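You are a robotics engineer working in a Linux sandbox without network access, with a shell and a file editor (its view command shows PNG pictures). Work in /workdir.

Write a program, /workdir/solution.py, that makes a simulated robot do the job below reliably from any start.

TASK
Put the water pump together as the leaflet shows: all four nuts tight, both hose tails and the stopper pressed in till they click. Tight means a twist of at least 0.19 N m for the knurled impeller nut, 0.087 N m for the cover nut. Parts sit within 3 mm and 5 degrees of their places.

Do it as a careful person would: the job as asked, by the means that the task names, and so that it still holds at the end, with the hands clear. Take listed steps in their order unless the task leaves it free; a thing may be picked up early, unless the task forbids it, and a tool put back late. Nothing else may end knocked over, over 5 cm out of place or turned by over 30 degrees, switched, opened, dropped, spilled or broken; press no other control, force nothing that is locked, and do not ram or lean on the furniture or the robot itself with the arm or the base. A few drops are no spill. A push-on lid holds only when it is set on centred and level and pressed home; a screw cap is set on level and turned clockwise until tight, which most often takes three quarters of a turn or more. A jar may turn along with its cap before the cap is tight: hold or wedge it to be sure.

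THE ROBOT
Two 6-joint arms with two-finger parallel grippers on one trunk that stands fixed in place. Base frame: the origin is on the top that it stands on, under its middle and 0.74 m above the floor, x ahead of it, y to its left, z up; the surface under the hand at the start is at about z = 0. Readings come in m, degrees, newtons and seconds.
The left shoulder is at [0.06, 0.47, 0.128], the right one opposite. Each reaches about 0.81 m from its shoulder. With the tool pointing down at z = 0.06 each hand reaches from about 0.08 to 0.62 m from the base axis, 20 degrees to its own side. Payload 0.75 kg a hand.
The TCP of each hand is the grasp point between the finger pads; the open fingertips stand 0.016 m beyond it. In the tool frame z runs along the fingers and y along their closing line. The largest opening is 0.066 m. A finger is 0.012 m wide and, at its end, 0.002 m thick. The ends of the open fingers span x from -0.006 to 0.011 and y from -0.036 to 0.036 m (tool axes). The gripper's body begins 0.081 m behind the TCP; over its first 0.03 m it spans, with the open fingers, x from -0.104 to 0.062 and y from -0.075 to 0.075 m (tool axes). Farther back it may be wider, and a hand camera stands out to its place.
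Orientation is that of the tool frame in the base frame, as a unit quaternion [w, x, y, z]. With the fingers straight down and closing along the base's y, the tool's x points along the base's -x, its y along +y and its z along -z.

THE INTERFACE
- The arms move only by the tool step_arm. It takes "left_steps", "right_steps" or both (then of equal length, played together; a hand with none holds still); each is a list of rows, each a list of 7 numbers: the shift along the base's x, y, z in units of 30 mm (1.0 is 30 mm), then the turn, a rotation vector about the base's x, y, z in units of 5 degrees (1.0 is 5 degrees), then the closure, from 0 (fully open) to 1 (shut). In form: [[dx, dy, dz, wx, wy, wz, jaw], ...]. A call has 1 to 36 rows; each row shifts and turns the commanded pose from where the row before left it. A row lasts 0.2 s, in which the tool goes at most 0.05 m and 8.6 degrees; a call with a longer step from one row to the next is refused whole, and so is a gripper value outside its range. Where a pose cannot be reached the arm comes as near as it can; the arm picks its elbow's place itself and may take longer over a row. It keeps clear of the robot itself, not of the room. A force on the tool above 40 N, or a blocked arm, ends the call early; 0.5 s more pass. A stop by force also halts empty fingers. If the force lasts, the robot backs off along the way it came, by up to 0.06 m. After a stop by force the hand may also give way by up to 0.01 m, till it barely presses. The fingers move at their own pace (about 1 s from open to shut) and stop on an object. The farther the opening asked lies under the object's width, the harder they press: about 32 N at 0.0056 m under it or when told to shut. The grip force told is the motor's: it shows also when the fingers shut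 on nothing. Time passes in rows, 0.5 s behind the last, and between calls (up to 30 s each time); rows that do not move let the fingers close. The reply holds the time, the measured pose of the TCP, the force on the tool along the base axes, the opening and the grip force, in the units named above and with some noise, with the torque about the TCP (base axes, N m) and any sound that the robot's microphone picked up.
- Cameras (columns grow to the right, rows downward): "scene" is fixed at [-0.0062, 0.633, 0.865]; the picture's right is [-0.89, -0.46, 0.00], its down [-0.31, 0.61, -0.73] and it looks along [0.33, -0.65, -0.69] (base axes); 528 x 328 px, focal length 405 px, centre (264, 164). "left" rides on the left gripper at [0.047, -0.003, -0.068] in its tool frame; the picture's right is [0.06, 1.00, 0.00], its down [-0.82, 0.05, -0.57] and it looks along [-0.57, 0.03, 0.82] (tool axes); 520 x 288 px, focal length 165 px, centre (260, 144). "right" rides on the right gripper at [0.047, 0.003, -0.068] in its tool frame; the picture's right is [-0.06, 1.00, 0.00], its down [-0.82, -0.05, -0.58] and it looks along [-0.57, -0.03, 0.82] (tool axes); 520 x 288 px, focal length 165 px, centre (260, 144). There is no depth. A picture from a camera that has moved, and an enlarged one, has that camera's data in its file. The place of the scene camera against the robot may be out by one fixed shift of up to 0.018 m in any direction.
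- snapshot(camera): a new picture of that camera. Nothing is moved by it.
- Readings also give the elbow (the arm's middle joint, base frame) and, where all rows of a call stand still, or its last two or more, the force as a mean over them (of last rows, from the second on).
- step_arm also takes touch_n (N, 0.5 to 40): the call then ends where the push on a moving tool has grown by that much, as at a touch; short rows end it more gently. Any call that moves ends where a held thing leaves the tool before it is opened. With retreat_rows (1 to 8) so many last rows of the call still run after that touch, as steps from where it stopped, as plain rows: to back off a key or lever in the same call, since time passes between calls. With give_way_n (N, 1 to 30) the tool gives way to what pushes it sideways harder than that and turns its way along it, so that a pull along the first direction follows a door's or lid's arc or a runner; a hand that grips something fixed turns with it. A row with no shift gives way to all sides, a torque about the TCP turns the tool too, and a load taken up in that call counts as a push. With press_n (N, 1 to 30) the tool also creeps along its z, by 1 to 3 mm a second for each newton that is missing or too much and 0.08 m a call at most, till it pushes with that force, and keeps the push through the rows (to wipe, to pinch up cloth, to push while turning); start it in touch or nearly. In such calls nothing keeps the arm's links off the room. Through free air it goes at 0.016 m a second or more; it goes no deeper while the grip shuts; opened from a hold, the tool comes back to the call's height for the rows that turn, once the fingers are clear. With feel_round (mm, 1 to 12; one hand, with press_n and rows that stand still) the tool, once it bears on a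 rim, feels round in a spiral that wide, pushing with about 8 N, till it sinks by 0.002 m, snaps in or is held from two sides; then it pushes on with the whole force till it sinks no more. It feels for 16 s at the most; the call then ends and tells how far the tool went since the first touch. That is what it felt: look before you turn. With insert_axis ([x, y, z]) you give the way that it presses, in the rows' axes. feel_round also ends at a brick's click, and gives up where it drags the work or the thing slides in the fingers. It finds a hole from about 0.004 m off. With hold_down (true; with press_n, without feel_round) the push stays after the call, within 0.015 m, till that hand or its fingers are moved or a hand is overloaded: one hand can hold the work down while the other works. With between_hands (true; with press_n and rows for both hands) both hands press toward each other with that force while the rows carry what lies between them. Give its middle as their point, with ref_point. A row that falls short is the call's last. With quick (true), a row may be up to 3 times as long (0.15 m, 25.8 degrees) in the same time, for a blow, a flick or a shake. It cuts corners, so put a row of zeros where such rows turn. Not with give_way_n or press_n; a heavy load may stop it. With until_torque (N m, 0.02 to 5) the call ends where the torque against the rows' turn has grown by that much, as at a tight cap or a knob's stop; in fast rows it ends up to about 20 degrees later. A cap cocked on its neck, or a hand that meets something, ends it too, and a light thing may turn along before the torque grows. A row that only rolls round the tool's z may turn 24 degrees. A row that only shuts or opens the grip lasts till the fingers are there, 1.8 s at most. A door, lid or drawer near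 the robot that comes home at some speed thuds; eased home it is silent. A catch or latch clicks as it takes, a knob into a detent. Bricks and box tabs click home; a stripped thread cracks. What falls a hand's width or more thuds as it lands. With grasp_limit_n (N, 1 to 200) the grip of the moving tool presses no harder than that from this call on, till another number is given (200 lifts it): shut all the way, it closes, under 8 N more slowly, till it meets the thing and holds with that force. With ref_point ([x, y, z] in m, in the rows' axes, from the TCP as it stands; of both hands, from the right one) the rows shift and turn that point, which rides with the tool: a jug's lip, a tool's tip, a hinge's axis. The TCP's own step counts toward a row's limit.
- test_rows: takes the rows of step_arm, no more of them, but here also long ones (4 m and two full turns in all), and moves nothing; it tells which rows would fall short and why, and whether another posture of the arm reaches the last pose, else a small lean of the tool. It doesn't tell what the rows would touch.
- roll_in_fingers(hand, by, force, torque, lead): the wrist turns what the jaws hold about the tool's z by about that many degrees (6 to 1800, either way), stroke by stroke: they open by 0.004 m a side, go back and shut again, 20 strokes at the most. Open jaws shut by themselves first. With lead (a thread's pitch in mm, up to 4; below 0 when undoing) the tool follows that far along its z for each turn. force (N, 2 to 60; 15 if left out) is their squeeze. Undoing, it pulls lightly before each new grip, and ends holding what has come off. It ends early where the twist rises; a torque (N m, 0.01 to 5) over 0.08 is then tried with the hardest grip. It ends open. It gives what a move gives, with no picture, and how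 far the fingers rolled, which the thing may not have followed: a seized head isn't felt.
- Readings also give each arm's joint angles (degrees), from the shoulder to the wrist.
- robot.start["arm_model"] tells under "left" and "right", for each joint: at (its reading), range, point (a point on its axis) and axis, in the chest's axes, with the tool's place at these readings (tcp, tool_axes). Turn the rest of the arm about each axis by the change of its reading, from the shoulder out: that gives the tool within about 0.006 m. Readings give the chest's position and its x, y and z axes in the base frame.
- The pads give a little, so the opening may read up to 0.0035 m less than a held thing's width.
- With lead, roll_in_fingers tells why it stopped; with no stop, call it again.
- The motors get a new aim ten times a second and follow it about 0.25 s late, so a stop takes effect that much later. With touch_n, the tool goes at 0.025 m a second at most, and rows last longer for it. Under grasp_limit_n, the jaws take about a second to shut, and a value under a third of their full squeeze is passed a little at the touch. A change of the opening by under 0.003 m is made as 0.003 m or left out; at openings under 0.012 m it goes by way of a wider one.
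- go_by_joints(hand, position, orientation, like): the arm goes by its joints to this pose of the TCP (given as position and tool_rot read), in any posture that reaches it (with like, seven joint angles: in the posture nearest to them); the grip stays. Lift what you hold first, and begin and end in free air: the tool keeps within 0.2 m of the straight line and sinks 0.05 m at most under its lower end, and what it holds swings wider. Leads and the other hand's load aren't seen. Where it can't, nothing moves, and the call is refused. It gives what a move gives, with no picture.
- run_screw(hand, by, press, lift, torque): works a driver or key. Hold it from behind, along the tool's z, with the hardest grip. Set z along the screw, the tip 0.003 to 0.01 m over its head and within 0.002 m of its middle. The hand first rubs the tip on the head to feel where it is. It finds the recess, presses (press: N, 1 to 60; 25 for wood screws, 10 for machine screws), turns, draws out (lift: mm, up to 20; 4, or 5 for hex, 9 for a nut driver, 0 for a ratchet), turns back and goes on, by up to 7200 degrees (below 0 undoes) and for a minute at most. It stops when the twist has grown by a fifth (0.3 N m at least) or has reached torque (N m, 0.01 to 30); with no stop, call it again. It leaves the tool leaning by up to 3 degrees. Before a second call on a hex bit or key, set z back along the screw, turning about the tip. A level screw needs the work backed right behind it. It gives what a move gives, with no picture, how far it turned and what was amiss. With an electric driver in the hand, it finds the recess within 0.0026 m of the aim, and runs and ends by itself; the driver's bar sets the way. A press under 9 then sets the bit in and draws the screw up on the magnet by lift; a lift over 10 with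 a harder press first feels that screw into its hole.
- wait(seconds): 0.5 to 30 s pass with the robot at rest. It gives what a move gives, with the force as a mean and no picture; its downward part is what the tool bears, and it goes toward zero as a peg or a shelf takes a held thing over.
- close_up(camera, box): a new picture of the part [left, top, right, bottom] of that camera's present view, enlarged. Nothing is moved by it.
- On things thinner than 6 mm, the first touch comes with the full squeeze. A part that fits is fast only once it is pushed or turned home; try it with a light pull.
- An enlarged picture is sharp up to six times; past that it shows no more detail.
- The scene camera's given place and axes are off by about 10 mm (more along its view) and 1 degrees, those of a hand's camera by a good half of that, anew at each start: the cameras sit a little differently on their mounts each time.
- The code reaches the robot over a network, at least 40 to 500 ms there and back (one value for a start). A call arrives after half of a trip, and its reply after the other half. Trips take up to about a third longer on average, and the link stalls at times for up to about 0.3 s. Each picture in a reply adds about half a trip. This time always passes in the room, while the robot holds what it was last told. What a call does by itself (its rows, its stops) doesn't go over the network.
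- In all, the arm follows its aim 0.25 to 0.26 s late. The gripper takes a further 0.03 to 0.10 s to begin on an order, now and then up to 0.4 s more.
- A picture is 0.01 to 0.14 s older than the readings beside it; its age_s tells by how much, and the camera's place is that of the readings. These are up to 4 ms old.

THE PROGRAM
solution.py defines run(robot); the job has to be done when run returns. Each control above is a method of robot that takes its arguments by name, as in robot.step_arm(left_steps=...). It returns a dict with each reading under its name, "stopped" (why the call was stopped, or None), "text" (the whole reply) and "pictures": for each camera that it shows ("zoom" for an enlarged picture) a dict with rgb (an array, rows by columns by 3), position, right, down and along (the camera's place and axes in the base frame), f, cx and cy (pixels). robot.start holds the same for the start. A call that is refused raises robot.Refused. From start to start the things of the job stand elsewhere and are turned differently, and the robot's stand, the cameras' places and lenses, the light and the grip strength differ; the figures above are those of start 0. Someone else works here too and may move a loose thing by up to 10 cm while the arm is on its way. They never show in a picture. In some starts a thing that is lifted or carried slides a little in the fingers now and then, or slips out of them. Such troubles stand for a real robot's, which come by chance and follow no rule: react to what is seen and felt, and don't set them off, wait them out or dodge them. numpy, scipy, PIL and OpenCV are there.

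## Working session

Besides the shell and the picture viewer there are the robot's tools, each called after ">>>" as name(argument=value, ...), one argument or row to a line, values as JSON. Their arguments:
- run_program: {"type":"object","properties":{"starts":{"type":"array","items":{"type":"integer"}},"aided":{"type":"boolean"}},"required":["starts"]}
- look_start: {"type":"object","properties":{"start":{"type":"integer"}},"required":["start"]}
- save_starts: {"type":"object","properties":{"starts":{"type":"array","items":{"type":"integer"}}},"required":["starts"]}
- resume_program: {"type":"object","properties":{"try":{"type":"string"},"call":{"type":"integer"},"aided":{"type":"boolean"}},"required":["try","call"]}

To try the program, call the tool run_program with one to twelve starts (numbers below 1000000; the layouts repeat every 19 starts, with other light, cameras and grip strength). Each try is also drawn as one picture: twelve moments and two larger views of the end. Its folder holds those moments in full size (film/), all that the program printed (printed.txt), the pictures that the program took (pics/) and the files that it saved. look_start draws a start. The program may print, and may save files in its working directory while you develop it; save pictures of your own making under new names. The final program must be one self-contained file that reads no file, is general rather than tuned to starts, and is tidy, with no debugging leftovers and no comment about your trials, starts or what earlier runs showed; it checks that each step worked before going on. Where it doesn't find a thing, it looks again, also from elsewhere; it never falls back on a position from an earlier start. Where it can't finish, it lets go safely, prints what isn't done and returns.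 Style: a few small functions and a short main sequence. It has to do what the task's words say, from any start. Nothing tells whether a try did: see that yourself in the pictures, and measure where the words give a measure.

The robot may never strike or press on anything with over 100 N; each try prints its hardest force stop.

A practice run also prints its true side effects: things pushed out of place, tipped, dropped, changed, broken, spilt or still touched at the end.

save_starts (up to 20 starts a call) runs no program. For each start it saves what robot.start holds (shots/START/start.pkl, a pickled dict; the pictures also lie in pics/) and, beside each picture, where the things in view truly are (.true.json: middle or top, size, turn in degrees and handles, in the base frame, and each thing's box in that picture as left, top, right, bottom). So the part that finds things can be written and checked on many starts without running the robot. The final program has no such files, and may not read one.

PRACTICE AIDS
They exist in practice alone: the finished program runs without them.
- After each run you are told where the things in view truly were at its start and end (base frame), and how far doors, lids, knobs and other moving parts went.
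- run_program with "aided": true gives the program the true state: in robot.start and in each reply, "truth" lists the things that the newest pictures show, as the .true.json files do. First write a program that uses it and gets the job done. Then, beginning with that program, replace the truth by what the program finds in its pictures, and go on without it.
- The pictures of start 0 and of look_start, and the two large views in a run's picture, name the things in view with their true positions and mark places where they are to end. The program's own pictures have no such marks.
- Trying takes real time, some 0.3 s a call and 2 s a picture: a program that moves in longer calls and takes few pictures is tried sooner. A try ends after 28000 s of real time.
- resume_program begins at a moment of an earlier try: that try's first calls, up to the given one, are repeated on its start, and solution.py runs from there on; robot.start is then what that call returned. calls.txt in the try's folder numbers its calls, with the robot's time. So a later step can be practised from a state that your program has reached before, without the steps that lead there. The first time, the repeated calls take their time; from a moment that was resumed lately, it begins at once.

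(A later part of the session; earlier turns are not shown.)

```bash
cd /workdir && wc -l src/* dev/*.py && cat src/a_geom.py src/b_fit.py
```

```text
   126 src/a_geom.py
   248 src/b_fit.py
   141 src/c_parts.py
   216 src/d_arm.py
    96 src/e_plan.py
   314 src/f_look.py
   329 src/g_handle.py
    51 src/h_main.py
    31 dev/armfit.py
    10 dev/build.py
    49 dev/collect.py
    89 dev/common.py
    38 dev/dbg.py
    10 dev/e1.py
    11 dev/e2.py
    24 dev/e3.py
    17 dev/e4.py
    18 dev/e5.py
     7 dev/e6.py
    27 dev/evalfind.py
   120 dev/harness.py
    18 dev/lagfit.py
    10 dev/m1.py
    17 dev/m2.py
    31 dev/m3.py
    18 dev/m4.py
     6 dev/m5.py
     6 dev/m6.py
    18 dev/m7.py
     8 dev/m8.py
    25 dev/m9.py
    17 dev/meas_cover.py
    33 dev/meas_fing.py
    10 dev/meas_motor.py
    25 dev/meas_parts.py
    15 dev/mont.py
    23 dev/off.py
    11 dev/pics.py
    25 dev/plan2.py
    12 dev/plan3.py
    38 dev/plantest.py
    11 dev/plot.py
    18 dev/repfind.py
    10 dev/showlog.py
     6 dev/start0.py
     5 dev/sub.py
    49 dev/tools.py
   114 dev/vis0.py
    79 dev/xlib.py
  2630 total
"""Assembles the water pump as its leaflet shows, with two soft arms and their hand cameras."""
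from collections import namedtuple
from contextlib import suppress
from functools import cached_property
from itertools import product

import cv2
import numpy as np
from numpy.lib.stride_tricks import sliding_window_view
from numpy.linalg import inv, norm
from scipy.optimize import least_squares
from scipy.spatial.distance import cdist
from scipy.spatial.transform import Rotation

MM = 1e-3
UP = np.array([0.0, 0.0, 1.0])
RNG = np.random.default_rng(0)


class Failed(Exception):
    """A step did not work."""


# ---------------------------------------------------------------- poses

def pose(at=(0, 0, 0), turn=(0, 0, 0)):
    """4 x 4 pose(s) from a place and a rotation vector in degrees."""
    at, turn = np.broadcast_arrays(np.asarray(at, float), np.asarray(turn, float))
    T = np.zeros(at.shape[:-1] + (4, 4))
    T[..., :3, :3] = Rotation.from_rotvec(turn.reshape(-1, 3), degrees=True).as_matrix().reshape(at.shape + (3,))
    T[..., :3, 3], T[..., 3, 3] = at, 1
    return T


def spin(degrees):
    return pose(turn=np.multiply.outer(degrees, UP))


def rise(height):
    return pose(np.multiply.outer(height, UP))


def carry(T, points):
    return np.asarray(points, float) @ np.swapaxes(T[..., :3, :3], -1, -2) + (T[:3, 3] if T.ndim == 2 else T[:, None, :3, 3])


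def gap(A, B):
    """Shift (mm) and turn (degrees) that lead from pose A to pose B, along the base axes."""
    turn = Rotation.from_matrix(B[..., :3, :3] @ np.swapaxes(A[..., :3, :3], -1, -2)).as_rotvec(degrees=True)
    return np.concatenate([(B - A)[..., :3, 3] / MM, turn], -1)


def nudge(T, step):
    """The inverse of gap: T shifted, and turned about its own origin."""
    step = np.asarray(step, float)
    out = pose(turn=step[..., 3:]) @ T
    out[..., :3, 3] = T[..., :3, 3] + step[..., :3] * MM
    return out


def aligned(T, axis=UP):
    """T turned the shortest way, about its own origin, till its z lies along the axis."""
    normal = np.cross(T[:3, 2], axis)
    return nudge(T, np.r_[0, 0, 0, normal / (norm(normal) + 1e-12) * angle(T[:3, 2], axis)])


def doubt(shift, height, tilt, turn):
    return np.array([shift, shift, height, tilt, tilt, turn], float)


def angle(a, b):
    return np.degrees(np.arctan2(norm(np.cross(a, b), axis=-1), np.sum(a * np.asarray(b), -1)))


def bearing(v):
    return np.degrees(np.arctan2(v[1], v[0]))


def ray(degrees):
    return np.stack([np.cos(np.radians(degrees)), np.sin(np.radians(degrees)), 0 * np.asarray(degrees)], -1)


# ---------------------------------------------------------------- arm kinematics

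UPPER_ARM, FOREARM, HAND = 0.3059, 0.3000, 0.1997
WRIST_TO_TOOL = np.array([[0, 0, 1], [0, 1, 0], [-1, 0, 0.0]])
JOINT_LOW = np.array([-165, -85, 15, -165, 8, -170])
JOINT_HIGH = np.array([165, 78, 160, 165, 122, 170])


def forward(q):
    """Elbow, wrist and tool pose, from the shoulder, for rows of six joint angles."""
    q = np.atleast_2d(q)
    upper = Rotation.from_euler("ZY", q[:, :2], degrees=True)
    fore = Rotation.from_euler("ZY", np.c_[q[:, 0], q[:, 1] + q[:, 2] - 90], degrees=True)
    elbow = upper.apply([0, 0, UPPER_ARM])
    wrist = elbow + fore.apply([FOREARM, 0, 0])
    T = np.tile(np.eye(4), (len(q), 1, 1))
    T[:, :3, :3] = (fore * Rotation.from_euler("XYX", q[:, 3:], degrees=True)).as_matrix() @ WRIST_TO_TOOL
    T[:, :3, 3] = wrist + HAND * T[:, :3, 2]
    return elbow, wrist, T


def backward(T):
    """Joint angles, elbow up, for tool poses seen from the shoulder; out of reach gives a straight elbow."""
    T = T.reshape(-1, 4, 4)
    wrist = T[:, :3, 3] - HAND * T[:, :3, 2]
    d = norm(wrist, axis=1)
    pan = np.arctan2(wrist[:, 1], wrist[:, 0])
    bend = np.arccos(np.clip((d * d - UPPER_ARM ** 2 - FOREARM ** 2) / (2 * UPPER_ARM * FOREARM), -1, 1))
    lift = np.arccos(wrist[:, 2] / d) - np.arctan2(FOREARM * np.sin(bend), UPPER_ARM + FOREARM * np.cos(bend))
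    fore = Rotation.from_euler("ZY", np.c_[pan, lift + bend - np.pi / 2]).as_matrix()
    M = np.swapaxes(fore, 1, 2) @ T[:, :3, :3] @ WRIST_TO_TOOL.T
    return np.degrees(np.c_[pan, lift, bend, np.arctan2(M[:, 1, 0], -M[:, 2, 0]),
                            np.arccos(np.clip(M[:, 0, 0], -1, 1)), np.arctan2(M[:, 0, 1], M[:, 0, 2])])


def joint_room(q):
    """Degrees left to the nearest joint limit."""
    return np.minimum(q - JOINT_LOW, JOINT_HIGH - q).min(-1)


def leaning(heading, lean, roll=0):
    """Tool pointing down, its fingertips swung toward the heading, the camera on the near side if roll is 0."""
    return spin(heading) @ pose(turn=np.multiply.outer(180 - np.asarray(lean), [0, 1, 0])) @ spin(roll)


# ---------------------------------------------------------------- shapes and their fit to pictures

# A tint is (greenness, warmth). A paint tells how well each tint agrees with it; bare metal mirrors the ground.
TINTS = {"board": (0.17, 0.04), "wood": (0.05, 0.27), "grey": (0, 0.04), "blue": (0, -0.28), "red": (-0.28, 0.5),
         "orange": (0.05, 0.62), "brass": (0.25, 0.52), "yellow": (0.48, 0.68)}
BOARD, WOOD, GREY, BLUE, RED = range(5)
PAINTS = {"metal": (0.6, 0.6, 1, 0.2, 0, 0, 0, 0), "black": (0.2, 0.4, 1, 0.1, 0, 0, 0, 0), "white": (0, 0, 1, 0, 0, 0, 0, 0),
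          "blue": (0, 0, 0.3, 1, 0, 0, 0, 0), "red": (0, 0, 0, 0, 1, 0.3, 0, 0), "orange": (0, 0.2, 0, 0, 0.5, 1, 0.6, 0.2),
          "brass": (0.1, 0.4, 0.1, 0, 0, 0.7, 1, 0.8), "yellow": (0, 0, 0, 0, 0, 0.1, 0.7, 1), "any": (0.8,) * 8}


class Shape:
    """A solid made of turned bodies. A body is (x, y, sides, profile); sides is 0 for a round one.

    A profile runs from below outward, up and inward. Each corner reads "radius height paint" (mm; the paint is
    that of the next face), with a "~" behind it where no clear edge shows."""

    def __init__(self, *bodies, lines=()):
        faces, self.paint, self.blocks, edges = [], [], [], [self.line(*line) for line in lines]
        for x, y, sides, text in bodies:
            profile = [entry.split() for entry in text.split(",")]
            corner = np.array([entry[:2] for entry in profile], float)
            out = np.diff(corner, axis=0)[:, ::-1] * [1, -1]
            out /= norm(out, axis=1, keepdims=True)
            for i, (r, z) in enumerate(corner):
                if i < len(out):
                    faces.append([x, y, r, z, *corner[i + 1], sides])
                    self.paint.append(profile[i][2])
                    if corner[i + 1, 1] > z + 1:
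                        widest = max(r, corner[i + 1, 0]) * (1.1 if sides else 1)
                        self.blocks.append(np.array([x, y, corner[:, 0].min() or -99, widest, z, corner[i + 1, 1]]) * MM)
                if r > 0 and profile[i][-1] != "~":
                    edges.append(self.rim(np.array([x, y, z]), r, sides, out[max(i - 1, 0)], out[min(i, len(out) - 1)]))
                if sides and i < len(out) and out[i, 0] > 0.99:
                    half = 180 / sides
                    for a in np.arange(half, 360, 2 * half):
                        foot = [x, y, z] + ray(a) * r / np.cos(np.radians(half))
                        edges.append(self.line(foot, foot + (corner[i + 1, 1] - z) * UP, ray(a - half), ray(a + half)))
        self.faces = np.array(faces, float).reshape(-1, 7) * MM
        self.fixed, sides = np.concatenate(edges, 1), max([body[2] for body in bodies], default=0)
        self.rolls = np.arange(0, 360 / sides, 15) if sides else [0]
        self.middle = (self.fixed[0].min(0) + self.fixed[0].max(0)) / 2
        self.radius = norm(self.fixed[0] - self.middle, axis=1).max()

    @staticmethod
    def line(a, b, left=(1, 0, 0), right=(-1, 0, 0)):
        """Samples of a straight edge: place, direction and the normals of the two faces that meet there."""
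        a, b = np.array(a, float), np.array(b, float)
        places = np.linspace(a, b, int(norm(b - a) / 1.2) + 3)[1:-1] * MM
        return np.array(np.broadcast_arrays(places, (b - a) / norm(b - a), left, right))

    @staticmethod
    def rim(centre, r, sides, before, after):
        count = 24 * int(np.clip(r / 4, 1 + (r > 4), 5))
        around = (np.arange(count) + 0.5) * 360 / count
        facing = np.round(around / 360 * sides) * 360 / sides if sides else around
        places = centre + ray(around) * r / np.cos(np.radians(around - facing))[:, None]
        return np.array([places * MM, ray(facing + 90), *[ray(facing) * n[0] + UP * n[1] for n in (before, after)]])

    def edges(self, eye):
        """Samples of the sharp edges, and of the outlines of round walls as seen from the eye."""
        f = self.faces
        x, y, r0, z0, r1, z1 = f[(f[:, 5] - f[:, 3] > 2.5 * MM) & (f[:, 6] == 0), :6].T[:, :, None, None]
        slope, along = (r1 - r0) / (z1 - z0), np.linspace(0.1, 0.9, 7)
        half = np.arccos(np.clip((r0 + slope * (eye[2] - z0)) / np.hypot(eye[0] - x, eye[1] - y), -1, 1))
        around = np.arctan2(eye[1] - y, eye[0] - x) + half * np.array([[1], [-1]]) + 0 * along
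        c, s, r = np.cos(around), np.sin(around), r0 + along * (r1 - r0)
        rows = [(x + r * c, y + r * s, z0 + along * (z1 - z0)), (slope * c, slope * s, 1), (c, s, -slope), (c, s, -slope)]
        outline = np.array([np.stack(np.broadcast_arrays(*row), -1).reshape(-1, 3) for row in rows])
        return np.concatenate([self.fixed, outline], 1)

    def distance(self, points):
        """A lower bound of each point's distance from the solid; negative inside."""
        x, y, bore, wide, low, high = np.array(self.blocks).T[:, :, None]
        r, z = np.hypot(points[:, 0] - x, points[:, 1] - y), points[:, 2]
        return np.maximum(np.maximum(r - wide, bore - r), np.maximum(low - z, z - high)).min(0)

    def cast(self, origin, way):
        """For each ray, where (in units of its way) it first meets the solid, and on which face."""
        if not len(self.faces):
            return np.full(len(way), np.inf), np.zeros(len(way), int)
        x, y, r0, z0, r1, z1 = self.faces.T[:6, :, None]
        ox, oy, oz = np.broadcast_to(origin, way.shape).T
        ox, oy, (dx, dy, dz), flat = ox - x, oy - y, way.T, z0 == z1
        with np.errstate(all="ignore"):
            slope = np.where(flat, 0, (r1 - r0) / (z1 - z0))
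            r = r0 + slope * (oz - z0)
            a, b = dx * dx + dy * dy - (slope * dz) ** 2, ox * dx + oy * dy - slope * dz * r
            root = np.sqrt(b * b - a * (ox * ox + oy * oy - r * r))
            t = (z0 - oz) / dz
            r = np.hypot(ox + t * dx, oy + t * dy)
            first = np.where(flat & (t > 0) & ((r - r0) * (r - r1) <= 0), t, np.inf)
            for t in ((-b - root) / a, (-b + root) / a):
                z = oz + t * dz
                first = np.where(~flat & (t > 0) & ((z - z0) * (z - z1) <= 0) & (t < first), t, first)
        return first.min(0), first.argmin(0)


class View:
    """A picture with the pose of its camera. Screens are (shape, pose) of things that may hide others."""

    def __init__(self, picture, T, fingers=()):
        self.rgb, self.f, self.T = picture["rgb"], picture["f"], T
        self.centre = np.array([picture["cx"], picture["cy"]]) - 0.5
        self.size = np.array(self.rgb.shape[1::-1])
        self.tone = cv2.GaussianBlur(np.sqrt(self.rgb.astype(np.float32)) * 16, (0, 0), 0.8)
        self.fingers, self.screens = fingers, []

    @cached_property
    def tints(self):
        """For each pixel, the number of the nearest of the TINTS; board and table give the white balance."""
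        r, g, b = np.log(cv2.GaussianBlur(self.rgb, (0, 0), 1).astype(np.float32) + 8).transpose(2, 0, 1)
        hue, known = np.dstack([g - (r + b) / 2, (r - b) / 2]), np.array(list(TINTS.values()), np.float32)
        tints = ((hue[::4, ::4, None] - known) ** 2).sum(3).argmin(2)
        ground = tints <= WOOD
        if ground.mean() > 0.1:
            hue -= np.median((hue[::4, ::4] - known[tints])[ground], 0)
        return ((hue[:, :, None] - known) ** 2).sum(3).argmin(2)

    def grid(self, step):
        return np.stack(np.meshgrid(*[np.arange(0, n, step) + (step - 1) / 2 for n in self.size]), -1)

    def pixels(self, points):
        seen = carry(inv(self.T), points)
        return self.f * seen[..., :2] / np.maximum(seen[..., 2:], 1e-3) + self.centre

    def rays(self, pixels):
        return np.concatenate([(pixels - self.centre) / self.f, np.ones_like(pixels[..., :1])], -1) @ self.T[:3, :3].T

    def on_plane(self, pixels, height):
        way = self.rays(np.asarray(pixels, float))
        return self.T[:3, 3] + way * (height - self.T[2, 3]) / np.minimum(way[..., 2:], -1e-3)

    def shows(self, points):
        """Which points lie in the picture and behind neither a finger nor a screen."""
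        px, eye = self.pixels(points), self.T[:3, 3]
        clear = np.all((px > 3) & (px < self.size - 4), 1)
        for planes in self.fingers:
            start, end = planes[:, :3] @ eye + planes[:, 3], points @ planes[:, :3].T + planes[:, 3]
            t = start / (start - end + 1e-12)
            clear &= np.where(end < start, t, 0).max(1) >= np.where(end >= start, t, 1).min(1).clip(max=1)
        for shape, T in self.screens:
            local = carry(inv(T), points)
            clear &= shape.cast(local, carry(inv(T), eye) - local)[0] > 1
        return clear

    def outline(self, shape, T):
        """Samples of the shape's edges that show at pose T: their places, their pixels and the normals there."""
        eye = carry(inv(T), self.T[:3, 3])
        place, way, left, right = shape.edges(eye)
        sight = (eye - place) / norm(eye - place, axis=1, keepdims=True)
        keep = np.flatnonzero(np.maximum((left * sight).sum(1), (right * sight).sum(1)) > -0.01)
        lifted = (place + (left + right) * 0.15 * MM)[keep]
        keep = keep[(shape.cast(lifted, eye - lifted)[0] > 1) & self.shows(carry(T, lifted))]
        px = self.pixels(carry(T, place[keep]))
        along = self.pixels(carry(T, place[keep] + way[keep] * 1e-4)) - px
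        return place[keep], px, along[:, ::-1] * [-1, 1] / (norm(along, axis=1, keepdims=True) + 1e-12)

    def match(self, shape, T, reach):
        """Looks for the shape's edges near where pose T puts them.

        Gives the model points, the pixels found, the edges' normals in the picture and weights from 0 to 1."""
        place, px, across = self.outline(shape, T)
        if not len(place):
            return place, px, across, np.zeros(0)
        along, steps = across[:, ::-1] * [1, -1], np.arange(-reach - 2.0, reach + 3)
        line = px[:, None] + across[:, None] * steps[:, None]
        profile = sum(cv2.remap(self.tone, (line + side * along[:, None]).astype(np.float32), None, cv2.INTER_LINEAR,
                                borderMode=cv2.BORDER_REPLICATE) for side in (-1.5, 0, 1.5)) / 3
        slope = norm(profile[:, 2:] - profile[:, :-2], axis=2) / 2
        mid = slope[:, 1:-1]
        peak = (mid >= slope[:, :-2]) & (mid >= slope[:, 2:])
        j = (peak * (np.minimum(mid, 12) + 0.1 * mid) * np.exp(-(steps[2:-2] / reach) ** 2)).argmax(1)
        i = np.arange(len(j))
        a, b, c = slope[i, j], slope[i, j + 1], slope[i, j + 2]
        offset = steps[j + 2] + np.clip(0.5 * (a - c) / np.minimum(a - 2 * b + c, -1e-6), -0.5, 0.5)
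        return place, px + across * offset[:, None], across, np.clip((b - 1.5) / 5, 0, 1) * peak[i, j]


def fit(views, shape, T, spread, reaches=(14, 9, 6, 4, 3), prior=None):
    """Moves pose T till the shape's edges lie on those in the pictures; spread (mm, degrees) is its doubt.

    Gives the pose and the share of the visible edges that were found."""
    prior, stiff = T if prior is None else prior, np.diag(np.asarray(spread, float) ** -2)
    for reach in reaches:
        found = [view.match(shape, T, reach) for view in views]
        for _ in range(2):
            H, g, hits = stiff.copy(), stiff @ gap(T, prior), []
            for view, (place, px, across, weight) in zip(views, found):
                world = carry(T, place)
                seen = carry(inv(view.T), world)
                miss = ((px - view.f * seen[:, :2] / seen[:, 2:] - view.centre) * across).sum(1)
                pull = np.c_[across, -(across * seen[:, :2]).sum(1) / seen[:, 2]] * view.f / seen[:, 2:] @ view.T[:3, :3].T
                J = np.c_[pull * MM, np.radians(np.cross(world - T[:3, 3], pull))]
                w = weight / (1 + (3.5 * miss / reach) ** 2) ** 1.5 / (reach / 2) ** 2
                H, g = H + J.T @ (J * w[:, None]), g + J.T @ (w * miss)
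                hits.append(weight * np.exp(-(miss / 1.2) ** 2))
            T = nudge(T, np.linalg.solve(H, g))
    hits = np.concatenate(hits)
    return T, hits.sum() / max(len(hits), 20)


def best_fit(views, shape, T, spread, tries=8, **how):
    """The best of several fits that begin round pose T."""
    starts = [T] + [nudge(T, RNG.normal(size=6) * spread * 0.7) for _ in range(tries - 1)]
    return max((fit(views, shape, start, spread, prior=T, **how) for start in starts), key=lambda f: f[1])


def scan(view, shape, poses, reach):
    """Slides the shape's outline at each pose over the picture, by up to so many pixels.

    Gives the poses, each moved on its level to where it fits best, the best first."""
    size = view.f * shape.radius / norm(carry(poses[0], shape.middle) - view.T[:3, 3])
    scale = min(1, 24 / size)
    small = cv2.resize(view.tone, None, fx=scale, fy=scale, interpolation=cv2.INTER_AREA)
    dx, dy = (cv2.Sobel(small, cv2.CV_32F, *order) / 8 for order in ((1, 0), (0, 1)))
    whole, reach, maps = np.sqrt((dx * dx + dy * dy).sum(2)) + 1e-6, int(reach * scale) + 1, []
    for c, s, _ in ray(np.arange(8) * 22.5):
        part = norm(float(c) * dx + float(s) * dy, axis=2)
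        strength = cv2.dilate(np.clip((whole - 2) / 10, 0, 1) * (part / whole) ** 8, np.ones((2, 2)))
        maps.append(np.pad(cv2.GaussianBlur(strength, (0, 0), 0.7), reach))
    windows, results = sliding_window_view(np.array(maps), (2 * reach + 1,) * 2, (1, 2)), []
    for T in poses:
        _, px, across = view.outline(shape, T)
        step = len(px) // 150 + 1
        x, y = np.clip(np.round((px[::step] + 0.5) * scale), 0, np.array(small.shape[1::-1]) - 1).astype(int).T
        score = windows[np.round(bearing(across[::step].T) / 22.5).astype(int) % 8, y, x].sum(0) / max(len(x), 30)
        middle, shift = carry(T, shape.middle), (np.array(np.unravel_index(score.argmax(), score.shape))[::-1] - reach) / scale
        results.append((score.max(), pose(view.on_plane(view.pixels(middle) + shift, middle[2]) - middle) @ T))
    return [T for _, T in sorted(results, key=lambda result: -result[0])]


def likeness(view, shape, T, blob=None):
    """How well the colours agree with the shape's paints at pose T, and how much of the blob it covers."""
    px = view.pixels(carry(T, shape.fixed[0]))
    low, high = np.clip([px.min(0), px.max(0)], 0, view.size - 1)
    grid = np.stack(np.meshgrid(*np.linspace(low, high, 40).T), -1).reshape(-1, 2)
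    depth, face = shape.cast(carry(inv(T), view.T[:3, 3]), view.rays(grid) @ T[:3, :3])
    on = np.flatnonzero(depth < np.inf)
    on = on[view.shows(view.T[:3, 3] + view.rays(grid[on]) * depth[on, None])]
    if len(on) < 100:
        return 0, 0
    (x, y), paint = np.round(grid[on]).astype(int).T, np.array(shape.paint)[face[on]]
    agreement = np.array([PAINTS[name] for name in shape.paint])[face[on], view.tints[y, x]]
    light = view.tone[y, x].mean(1) / np.median(view.tone[::8, ::8])
    agreement *= np.where(paint == "black", np.clip(3.6 - 3 * light, 0, 1), np.where(paint == "white", np.clip(4 * light - 3, 0, 1), 1))
    return agreement.mean(), blob is None or min(1, blob[y, x].sum() * np.prod(high - low) / 39 ** 2 / blob.sum())
```

```bash
cd /workdir && cat src/c_parts.py src/d_arm.py
```

```text
# ---------------------------------------------------------------- the things of the job

STUDS = ray(np.array([0, 120, 240])) * 49
BOARD_TOP, FLANGE_TOP, FULL_OPENING = 0.012, 0.137, 0.066

MOTOR = Shape((0, 0, 0, "0 -12 blue, 58 -12 blue, 58 0 blue, 0 0"),
              (0, 0, 0, "5 0 any ~, 5 34.6 metal, 4 34.6 metal ~, 4 46 metal ~, 3 47 metal, 0 47"),
              *[(x, y, 0, "3 0 metal ~, 3 29 metal ~, 2 30 metal, 0 30") for x, y, _ in STUDS])
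MOTOR_BODY = Shape((0, 0, 0, "0 -125 any, 56 -125 any, 56 -12 any, 0 -12"))
MOTOR_FOOT = Shape((0, 0, 4, "0 -125 black, 70 -125 black, 70 -113 black, 0 -113"))
RING = Shape((0, 0, 0, "5.35 0 black, 15 0 black, 15 4.8 black, 13.15 4.8 white, 13.15 9 white, 5.35 9 any, 5.35 0 ~"))
SEAL = Shape((0, 0, 0, "5.3 0 black, 12 0 black, 12 4.5 any, 11 5 any ~, 11 10.8 any ~, 12 10.8 metal, 12 14 metal,"
                       "5.3 14 black, 5.3 0 ~"))
IMPELLER = Shape((0, 0, 0, "5.3 0 brass, 28.5 0 brass, 28.5 8.5 brass, 10.5 8.5 brass, 10.5 14 brass, 5.3 14 any, 5.3 0 ~"))
KNURLED = Shape((0, 0, 0, "4.15 0 metal, 12.8 0 metal, 12.8 11 metal, 4.15 11 any, 4.15 0 ~"))
GASKET = Shape((0, 0, 0, "35.6 0 red, 58 0 red, 58 3 red, 35.6 3 red, 35.6 0 ~"),
               *[(x, y, 0, "3.5 3.01 any ~, 3.4 3.01") for x, y, _ in STUDS])
COVER = Shape((0, 0, 0, "0 0 blue, 58 0 blue, 58 7.4 blue, 34.4 7.4 blue, 34.4 50 blue, 0 50"),
              *[(0, y, 0, "13.5 50 blue, 13.5 67.8 blue, 9.25 67.8 any, 9.25 52 ~") for y in (17.45, -17.45)],
              (24, 0, 0, "7.05 50 blue, 7.05 67.8 blue, 4.1 67.8 any, 4.1 52 ~"),
              *[(x, y, 0, "3.35 7.41 any ~, 3.25 7.41") for x, y, _ in STUDS])
NUT = Shape((0, 0, 6, "0 0 metal, 5.12 0 metal, 5.12 18.3 metal, 0 18.3"), (0, 0, 0, "3.15 -0.01 any, 3.2 -0.01 ~"),
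            (0, 0, 0, "3.2 18.31 any ~, 3.15 18.31"))
STOPPER = Shape((0, 0, 0, "0 0 yellow, 2.85 0 yellow, 4.05 1.5 yellow ~, 4.05 15.9 yellow, 7 15.9 yellow, 7 30 yellow, 0 30"))
STRAINER = Shape((0, 0, 0, "8.8 28 black ~, 8.8 0 metal, 12.5 0 metal, 12.5 28.9 metal, 9 32 metal, 0 32"))
BLACK_TAIL, ORANGE_TAIL = (
    Shape((0, 0, 0, f"0 0 {p}, 7.9 0 {p}, 9.15 1.5 {p} ~, 9.15 16"), (0, 0, 8, f"0 16 {p}, 12.5 16 {p}, 12.5 26.1 {p}, 0 26.1"),
          (0, 0, 0, f"8.5 26.1 {p}, 7.15 34 {p} ~, 8.5 34 {p}, 7.15 42 {p} ~, 8.5 42 {p}, 7 50 {p}, 4.8 50 any, 0 50"))
    for p in ("black", "orange"))


# A nut's pitch (mm), the grip's height over its seat (mm), the grip to run it down (N) and the twist to read (N m).
Thread = namedtuple("Thread", "pitch height grip twist")


class Thing:
    """A part of the pump. Lengths are in mm, and heights run along its own axis."""
    T = None            # its pose, once that is known
    mounted = False     # whether it is on the pump
    score = 0           # how sure its picture was
    tilts = (0, 90)     # how its axis may stand when it rests
    period = 15         # turned by this angle, it is the same
    two_ended = False   # either end may be up
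    reach = 0           # how far from its axis it is gripped
    force = 200         # the hardest grip (N)
    lean = 30           # how far the hand may lean from its axis to put it on
    bite = 2.5          # sunk this far, it is surely on
    let_go = 0          # the height over its seat at which the fingers open
    top = None          # the height of the face to press on, and the opening for that
    tight_fit = False   # it has to be pressed home
    thread = None       # if it is a nut
    slack = 2.0         # how far over its seat it may seem to stand in the end

    def __init__(self, name, shape, base=None, seat=(0, 0, 0), entry=0, width=0, heights=(), **facts):
        """Its seat is a place on its base; at the entry height over that, it first meets its shaft, stud or socket."""
        self.name, self.shape, self.base, self.seat = name, shape, base, pose(np.multiply(seat, MM))
        self.entry, self.width, self.heights = entry, width * MM, heights
        vars(self).update(facts)
        self.spins = spin(np.arange(0, 360, self.period))

    @property
    def middle(self):
        return carry(self.T, self.shape.middle)

    @property
    def place(self):
        return self.base.T @ self.seat

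    def symmetries(self):
        flip = rise(2 * self.shape.middle[2]) @ pose(turn=[180, 0, 0])
        return np.concatenate([self.spins, self.spins @ flip]) if self.two_ended else self.spins

    def grips(self, slew=0):
        """Poses of the hand in the part's frame, and a cost for each. A deep grip is best; one by the ends is for need.

        With a slew, the fingers come at the part askew and straighten it as they shut."""
        turns, flips = (range(0, self.period, 15), (0, 180)) if self.reach else (range(0, self.period, 180), [0])
        leans = range(-135, 136, 15) if self.period <= 15 else range(-45, 46, 15)
        turn, lean, height, depth, flip = np.array(list(product(turns, leans, self.heights, (4, 2, 0), flips)), float).T
        place = pose(np.c_[0 * turn, 0 * turn + self.reach, height] * MM, [slew, 0, 0])
        grips = spin(turn) @ place @ leaning(0, lean, flip) @ rise(depth * MM)
        cost = (4 - depth) / 2 + np.abs(height - self.heights[0]) / 3
        if 90 not in self.tilts:
            return grips, cost
        return np.r_[grips, pose(self.shape.middle, [90 + slew / 2, 0, 0]) @ rise(np.array([3, 1.5, 0]) * MM)], np.r_[cost, 2, 3, 4]

    def span(self, grips):
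        """The part's width between the fingers in these grips."""
        return np.where(np.abs(grips[..., 2, 1]) > 0.7, 2 * self.shape.middle[2], self.width)


def pump_parts(motor):
    """The parts in the leaflet's order."""
    cover = Thing("cover", COVER, motor, (0, 0, 3), 27, 62, [60], tilts=[0], period=360, top=(67.8, 10))
    black, orange = (Thing(f"{colour} hose tail", shape, cover, (0, y, 51.8), 16, 26, [21], tilts=(90, 0), lean=65, let_go=5,
                           top=(26.1, 19.5), tight_fit=True)
                     for colour, shape, y in (("black", BLACK_TAIL, 17.45), ("orange", ORANGE_TAIL, -17.45)))
    return [Thing("ceramic ring", RING, motor, (0, 0, 0), 47, 30, [5.5, 7], top=(9, 14)),
            Thing("shaft seal", SEAL, motor, (0, 0, 9), 38, 24, [7, 9], top=(14, 14), tight_fit=True),
            Thing("impeller", IMPELLER, motor, (0, 0, 23), 24, 57, [5.5, 7], tilts=[0], top=(14, 13)),
            Thing("impeller nut", KNURLED, motor, (0, 0, 37), 10, 26, [6, 8], two_ended=True, bite=0.7, let_go=8,
                  thread=Thread(1.25, 5, 16, 0.33)),
            Thing("gasket", GASKET, motor, (0, 0, 0), 30, 22.4, [2.5, 1.2], tilts=[0], period=120, reach=46.8, force=15, let_go=25.5,
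                  slack=30),
            cover,
            *[Thing(f"cover nut {i + 1}", NUT, cover, stud + 7.4 * UP, 19.6, 11.5, [11, 13], tilts=(90, 0), two_ended=True,
                    lean=65, let_go=6, thread=Thread(1, 16, 200, 0.2)) for i, stud in enumerate(STUDS)],
            Thing("stopper", STOPPER, cover, (24, 0, 51.9), 15.9, 14, [23, 25], tilts=(90, 180), lean=65, let_go=5,
                  top=(30, 6), tight_fit=True),
            black, orange,
            Thing("strainer", STRAINER, black, (0, 0, 26.1), 24, 25, [21, 17], lean=65, top=(32, 8))]


def finger_edges(width):
    """The edges of both fingers that their own camera sees against the table."""
    lines = []
    for side in (-1, 1):
        y = width / MM / 2
        lines += [[(4.9 + 0.207 * d, side * (y + 1.75 + 0.438 * d), -d) for d in (1, 22)],
                  [(-4.9 - 0.355 * d, side * (y - 0.07 + 0.1 * d), -d) for d in (1, 22)],
                  [(x, side * y, 0) for x in (-4.2, 4.2)]]
    return Shape(lines=lines)


def finger_planes(width):
    """Each finger, a little enlarged, as the planes that bound it (inside is negative)."""
    return [np.array([[0, 0, 1, -0.8 * MM], [1, 0, 0.21, -5.7 * MM], [-1, 0, 0.36, -5.7 * MM],
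                      [0, -side, -0.1, width / 2 - 0.8 * MM], [0, side, 0.45, -width / 2 - 2.6 * MM]])
            for side in (-1, 1)]


def hand_points(width):
    """Points on the hand, each with the room (last column) that it needs round it."""
    fingers = [(x * (4.9 + (0.207 if x > 0 else 0.355) * d), side * (width / MM / 2 + y), -d, d / 12)
               for d in (0, 5, 10, 16, 23, 31, 40, 55, 75) for x in (-1, 0, 1) for side in (-1, 1)
               for y in (0.1 * d, 1.75 + 0.44 * d)]
    body = product((-38, 0, 30), (-75, -38, 0, 38, 75), (-97, -130), [10])
    bracket = product((-68, -97), (-25, 25), (-106, -150), [10])
    camera = product([60], (-22, 22), (-79, -105), [10])
    return np.array([*fingers, *body, *bracket, *camera, (0, 0, -180, 45)]) * MM

# ---------------------------------------------------------------- one arm

USUAL_SAG = np.array([0, -1.7, -0.5, 0, 0, 0])
USUAL_FRICTION = np.array([0.08, 1.15, 0.4, 0.1, 0.15, 0.1])
TIP = np.array([2.5, 0, 16, 0, 0, 0])


class Arm:
    """One arm. The hand's frame lies between the fingertips; the trim makes up for what the motors misread."""

    def __init__(self, robot, side):
        self.robot, self.side, start = robot, side, robot.start
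        self.shoulder = np.add(start["chest position"], start["arm_model"][side]["point"][1])
        self.read(start)
        picture = start["pictures"][side]
        self.mount = inv(self.tool) @ self.camera_pose(picture)
        self.focal, self.frame = picture["f"], np.array(picture["rgb"].shape[1::-1])
        self.lens = inv(nudge(np.eye(4), TIP)) @ self.mount
        self.trim, self.sag, self.friction = np.zeros(14), USUAL_SAG, USUAL_FRICTION
        self.command, self.aim, self.bias, self.way = self.q, self.q, np.zeros(6), np.zeros(6)
        self.jaw, self.adrift = 0.0, True
        self.held, self.hold, self.source, self.sightings = None, None, None, []

    def read(self, reply):
        self.reply, self.width = reply, reply[self.side + "_width"]
        w, x, y, z = reply[self.side + "_tool_rot"]
        self.tool = pose(reply[self.side + "_position"], Rotation.from_quat([x, y, z, w]).as_rotvec(degrees=True))
        self.q = backward(pose(-self.shoulder) @ self.tool)[0]

    @staticmethod
    def camera_pose(picture):
        axes = np.c_[picture["right"], picture["down"], picture["along"]]
        return pose(picture["position"], Rotation.from_matrix(axes).as_rotvec(degrees=True))

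    def frames(self, trim):
        return pose(self.shoulder + trim[11:] * MM), nudge(np.eye(4), TIP + trim[5:11]), np.r_[trim[:5], 0]

    def hands(self, q, trim=None):
        """True poses of the hand at rows of joint readings."""
        base, tip, offset = self.frames(self.trim if trim is None else trim)
        return base @ forward(q + offset)[2] @ tip

    def joints(self, T):
        """Joint readings at which the hand truly has these poses."""
        base, tip, offset = self.frames(self.trim)
        return backward(inv(base) @ T @ inv(tip)) - offset

    @property
    def hand(self):
        return self.hands(self.q)[0]

    @property
    def holding(self):
        return bool(self.held) and abs(self.width - self.held.span(inv(self.hold)) + 0.0015) < 0.004

    def nearest(self, poses):
        return poses[np.abs(self.joints(poses) - self.q).sum(1).argmin()]

    def rows(self, commands):
        """Joint commands as rows, split where a row would be too long."""
        rows = []
        for q in commands:
            step = gap(*forward([self.command, q])[2])
            only_roll = np.abs(q - self.command)[:5].max() < 1e-6
            count = int(max(norm(step[:3]) / 42, norm(step[3:]) / (22 if only_roll else 7.8))) + 1
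            T, self.command = forward(np.linspace(self.command, q, count + 1))[2], q
            rows += [[*row, self.jaw] for row in (gap(T[:-1], T[1:]) / [30, 30, 30, 5, 5, 5]).tolist()]
        return rows

    def jaw_row(self, width):
        self.jaw = float(np.clip(1 - width / FULL_OPENING, 0, 1))
        return [[0.0] * 6 + [self.jaw]]

    def play(self, rows, **options):
        for i in range(0, len(rows), 36):
            self.read(self.robot.step_arm(**{self.side + "_steps": rows[i:i + 36]}, **options))
            if self.reply["stopped"]:
                self.aim, self.bias, self.way, self.adrift = self.q, np.zeros(6), np.zeros(6), True
                self.command = self.lead(self.q)
                raise Failed(f"the {self.side} arm was stopped: {self.reply['stopped']}")

    def anchor(self):
        """Rows only tell steps; this sets the commanded pose itself, so that it is known. Needs free air."""
        T = pose(self.shoulder) @ forward(self.command)[2][0]
        x, y, z, w = Rotation.from_matrix(T[:3, :3]).as_quat().tolist()
        with suppress(self.robot.Refused):
            self.read(self.robot.go_by_joints(hand=self.side, position=T[:3, 3].tolist(), orientation=[w, x, y, z],
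                                              like=list(self.reply[self.side + "_joint angles"])))
            self.adrift = False

    @staticmethod
    def load(q):
        """How the joints' sag and friction scale: the shoulder's grow as the arm stretches."""
        elbow, wrist, T = forward(q)
        lever = np.hypot(*(0.4 * elbow + 0.6 * wrist + 0.6 * T[:, :3, 3])[0, :2])
        return np.array([[1, lever, 1, 1, 1, 1], [1, lever + 0.3, 1, 1, 1, 1]])

    def lead(self, q):
        """The command that brings the joints to q against gravity, and against friction the way they move."""
        return q + self.bias + (self.load(q) * [self.sag, self.way * self.friction]).sum(0)

    def drive(self, path, learn=False, settle=False):
        """Leads the joints along the path. In free air, learns their sag and friction from the error left.

        Settling takes the push against friction off again, so that the joints then hold still."""
        commands, turned, run = [], self.aim, np.zeros(6)
        for q in path:
            moved = np.abs(q - turned) > 0.08
            way = np.where(moved, np.sign(q - turned), self.way)
            run = run * (way == self.way) + moved * np.abs(q - turned)
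            self.way, turned = way, np.where(moved, q, turned)
            commands.append(self.lead(q))
        self.aim = path[-1]
        if settle:
            self.way = np.zeros(6)
            commands += [commands[-1]] * 2 + [self.lead(self.aim)] * 2
        self.play(self.rows(commands))
        if learn:
            step = 0.15 * np.clip(self.aim + self.bias - self.q, -1, 1) * (run > 1) * [0, 1, 1, 0, 0, 0] / self.load(self.q)
            self.sag, self.friction = self.sag + step[0], self.friction + 0.5 * self.way * step[1]

    def line(self, start, end, pace):
        """The joint path that takes the hand straight from one pose to another by at most so many mm a row."""
        step = gap(start, end)
        count = int(max(norm(step[:3]), 3 * norm(step[3:])) / pace) + 1
        path = self.joints(np.array([nudge(start, step * (i + 1) / count) for i in range(count)]))
        if joint_room(path).min() < -3 or np.abs(np.diff([*self.joints(start), *path], axis=0)).max() > 40:
            raise Failed(f"the {self.side} arm does not reach")
        return list(path)

    def glide(self, T, pace=4, learn=False):
        """Moves the hand straight to pose T; gives what is left of the way."""
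        self.drive(self.line(self.hands(self.aim)[0], T, pace), learn)
        return gap(self.hand, T)

    def rates(self, point):
        """How a point that rides with the hand moves for a degree of each joint."""
        at, *moved = self.hands(self.q + np.r_[[np.zeros(6)], np.eye(6) * 0.1]) @ point
        return gap(at, np.array(moved)) * 10

    def arrive(self, T, point=np.eye(4), within=1.0, depth=1.0):
        """Glides to pose T, till a point that rides with the hand is in its place. Gives the miss that is left.

        The joints stick and slip in small moves, so a miss is mended by a new run-up. The shoulder and the pan may
        not move at all; half of their error is left to the other joints."""
        back, weight = gap(T, self.hands(self.aim)[0])[:3], np.array([1, 1, 1, 0.05, 0.05, 0.5])
        back = pose(back / norm(back) * 0.012) @ T
        self.drive(self.line(self.hands(self.aim)[0], T, 3), settle=True)
        for tries in range(24):
            miss, rates = gap(self.hand @ point, T @ point), self.rates(point)
            aside = norm((miss - rates[1] * miss[2] / rates[1, 2])[:2])
            if aside < within + 0.025 * tries and abs(miss[2]) < depth + 0.08 * tries:
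                break
            outer = np.linalg.lstsq((rates[2:] * weight).T, miss * weight)[0]
            self.bias = np.clip(self.bias + (self.aim - self.q + np.r_[0, 0, outer]) / min(2.5 + tries, 6), -1.5, 1.5)
            self.drive(self.line(T, back, 6) + self.line(back, T, 3), settle=True)
        return gap(self.hand @ point, T @ point)

    def sink(self, depth):
        """Lowers the hand by so many mm with the shoulder alone, so that no other joint slips."""
        step = np.eye(6)[1] * depth / -self.rates(np.eye(4))[1, 2]
        self.drive(self.aim + np.outer([0.25, 0.5, 0.75, 1], step))

    def relax(self):
        """Commands the joints to where they are, so that the hand does not push."""
        self.aim, self.bias, self.way = self.q, np.zeros(6), np.zeros(6)
        self.play(self.rows([self.lead(self.q)]))

    def roll_rows(self, degrees):
        """Rows that turn the last joint alone."""
        self.aim = self.aim + np.eye(6)[5] * degrees
        return self.rows([self.command + np.eye(6)[5] * degrees] * 2)

    def open(self, width):
        self.play(self.jaw_row(width))

    def shut(self, force):
        self.play(self.jaw_row(0) * 2, grasp_limit_n=force)

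    @property
    def force(self):
        return np.array(self.reply[self.side + "_force"])

    @property
    def twist(self):
        return -np.dot(self.reply[self.side + "_torque"], self.tool[:3, 2])

    def view(self, point, radius):
        """An enlarged picture of the ball round a point of the room."""
        seen = carry(inv(self.hand @ self.lens), point)
        size, depth = self.frame, max(seen[2], 0.02)
        half = size / size[1] * np.clip(self.focal * radius * norm(seen) / depth ** 2, 24, size[1] / 2)
        centre = np.clip(self.focal * seen[:2] / depth + size / 2, half, size - half)
        box = np.clip(np.round([*centre - half, *centre + half]), 0, [*size, *size]).astype(int).tolist()
        picture = self.robot.close_up(camera=self.side, box=box)["pictures"]["zoom"]
        self.q = backward(pose(-self.shoulder) @ self.camera_pose(picture) @ inv(self.mount))[0]
        view = View(picture, self.hand @ self.lens, [planes @ inv(self.hand) for planes in finger_planes(self.width)])
        view.q = self.q
        return view

    def learn_lens(self):
        """Finds how the camera sits against the fingers, from pictures of them at two openings."""
        views, shapes = [], []
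        for width in (0.03, FULL_OPENING):
            self.play(self.jaw_row(width) * 3)
            view = self.view(self.hand[:3, 3], 0.033)
            view.T, view.fingers = self.lens, []
            views.append(view)
            shapes.append(finger_edges(self.width))
        spread = np.array([6, 6, 6, 0.5, 0.5, 0.5])
        T, share = best_fit(views[:1], shapes[0], np.eye(4), spread, tries=40, reaches=(24, 16, 10, 6, 4, 3))
        T, share = fit(views[1:], shapes[1], T, spread, prior=np.eye(4), reaches=(8, 5, 4, 3))
        if share < 0.6:
            raise Failed(f"the {self.side} camera does not show its fingers")
        self.lens = inv(T) @ self.lens
```

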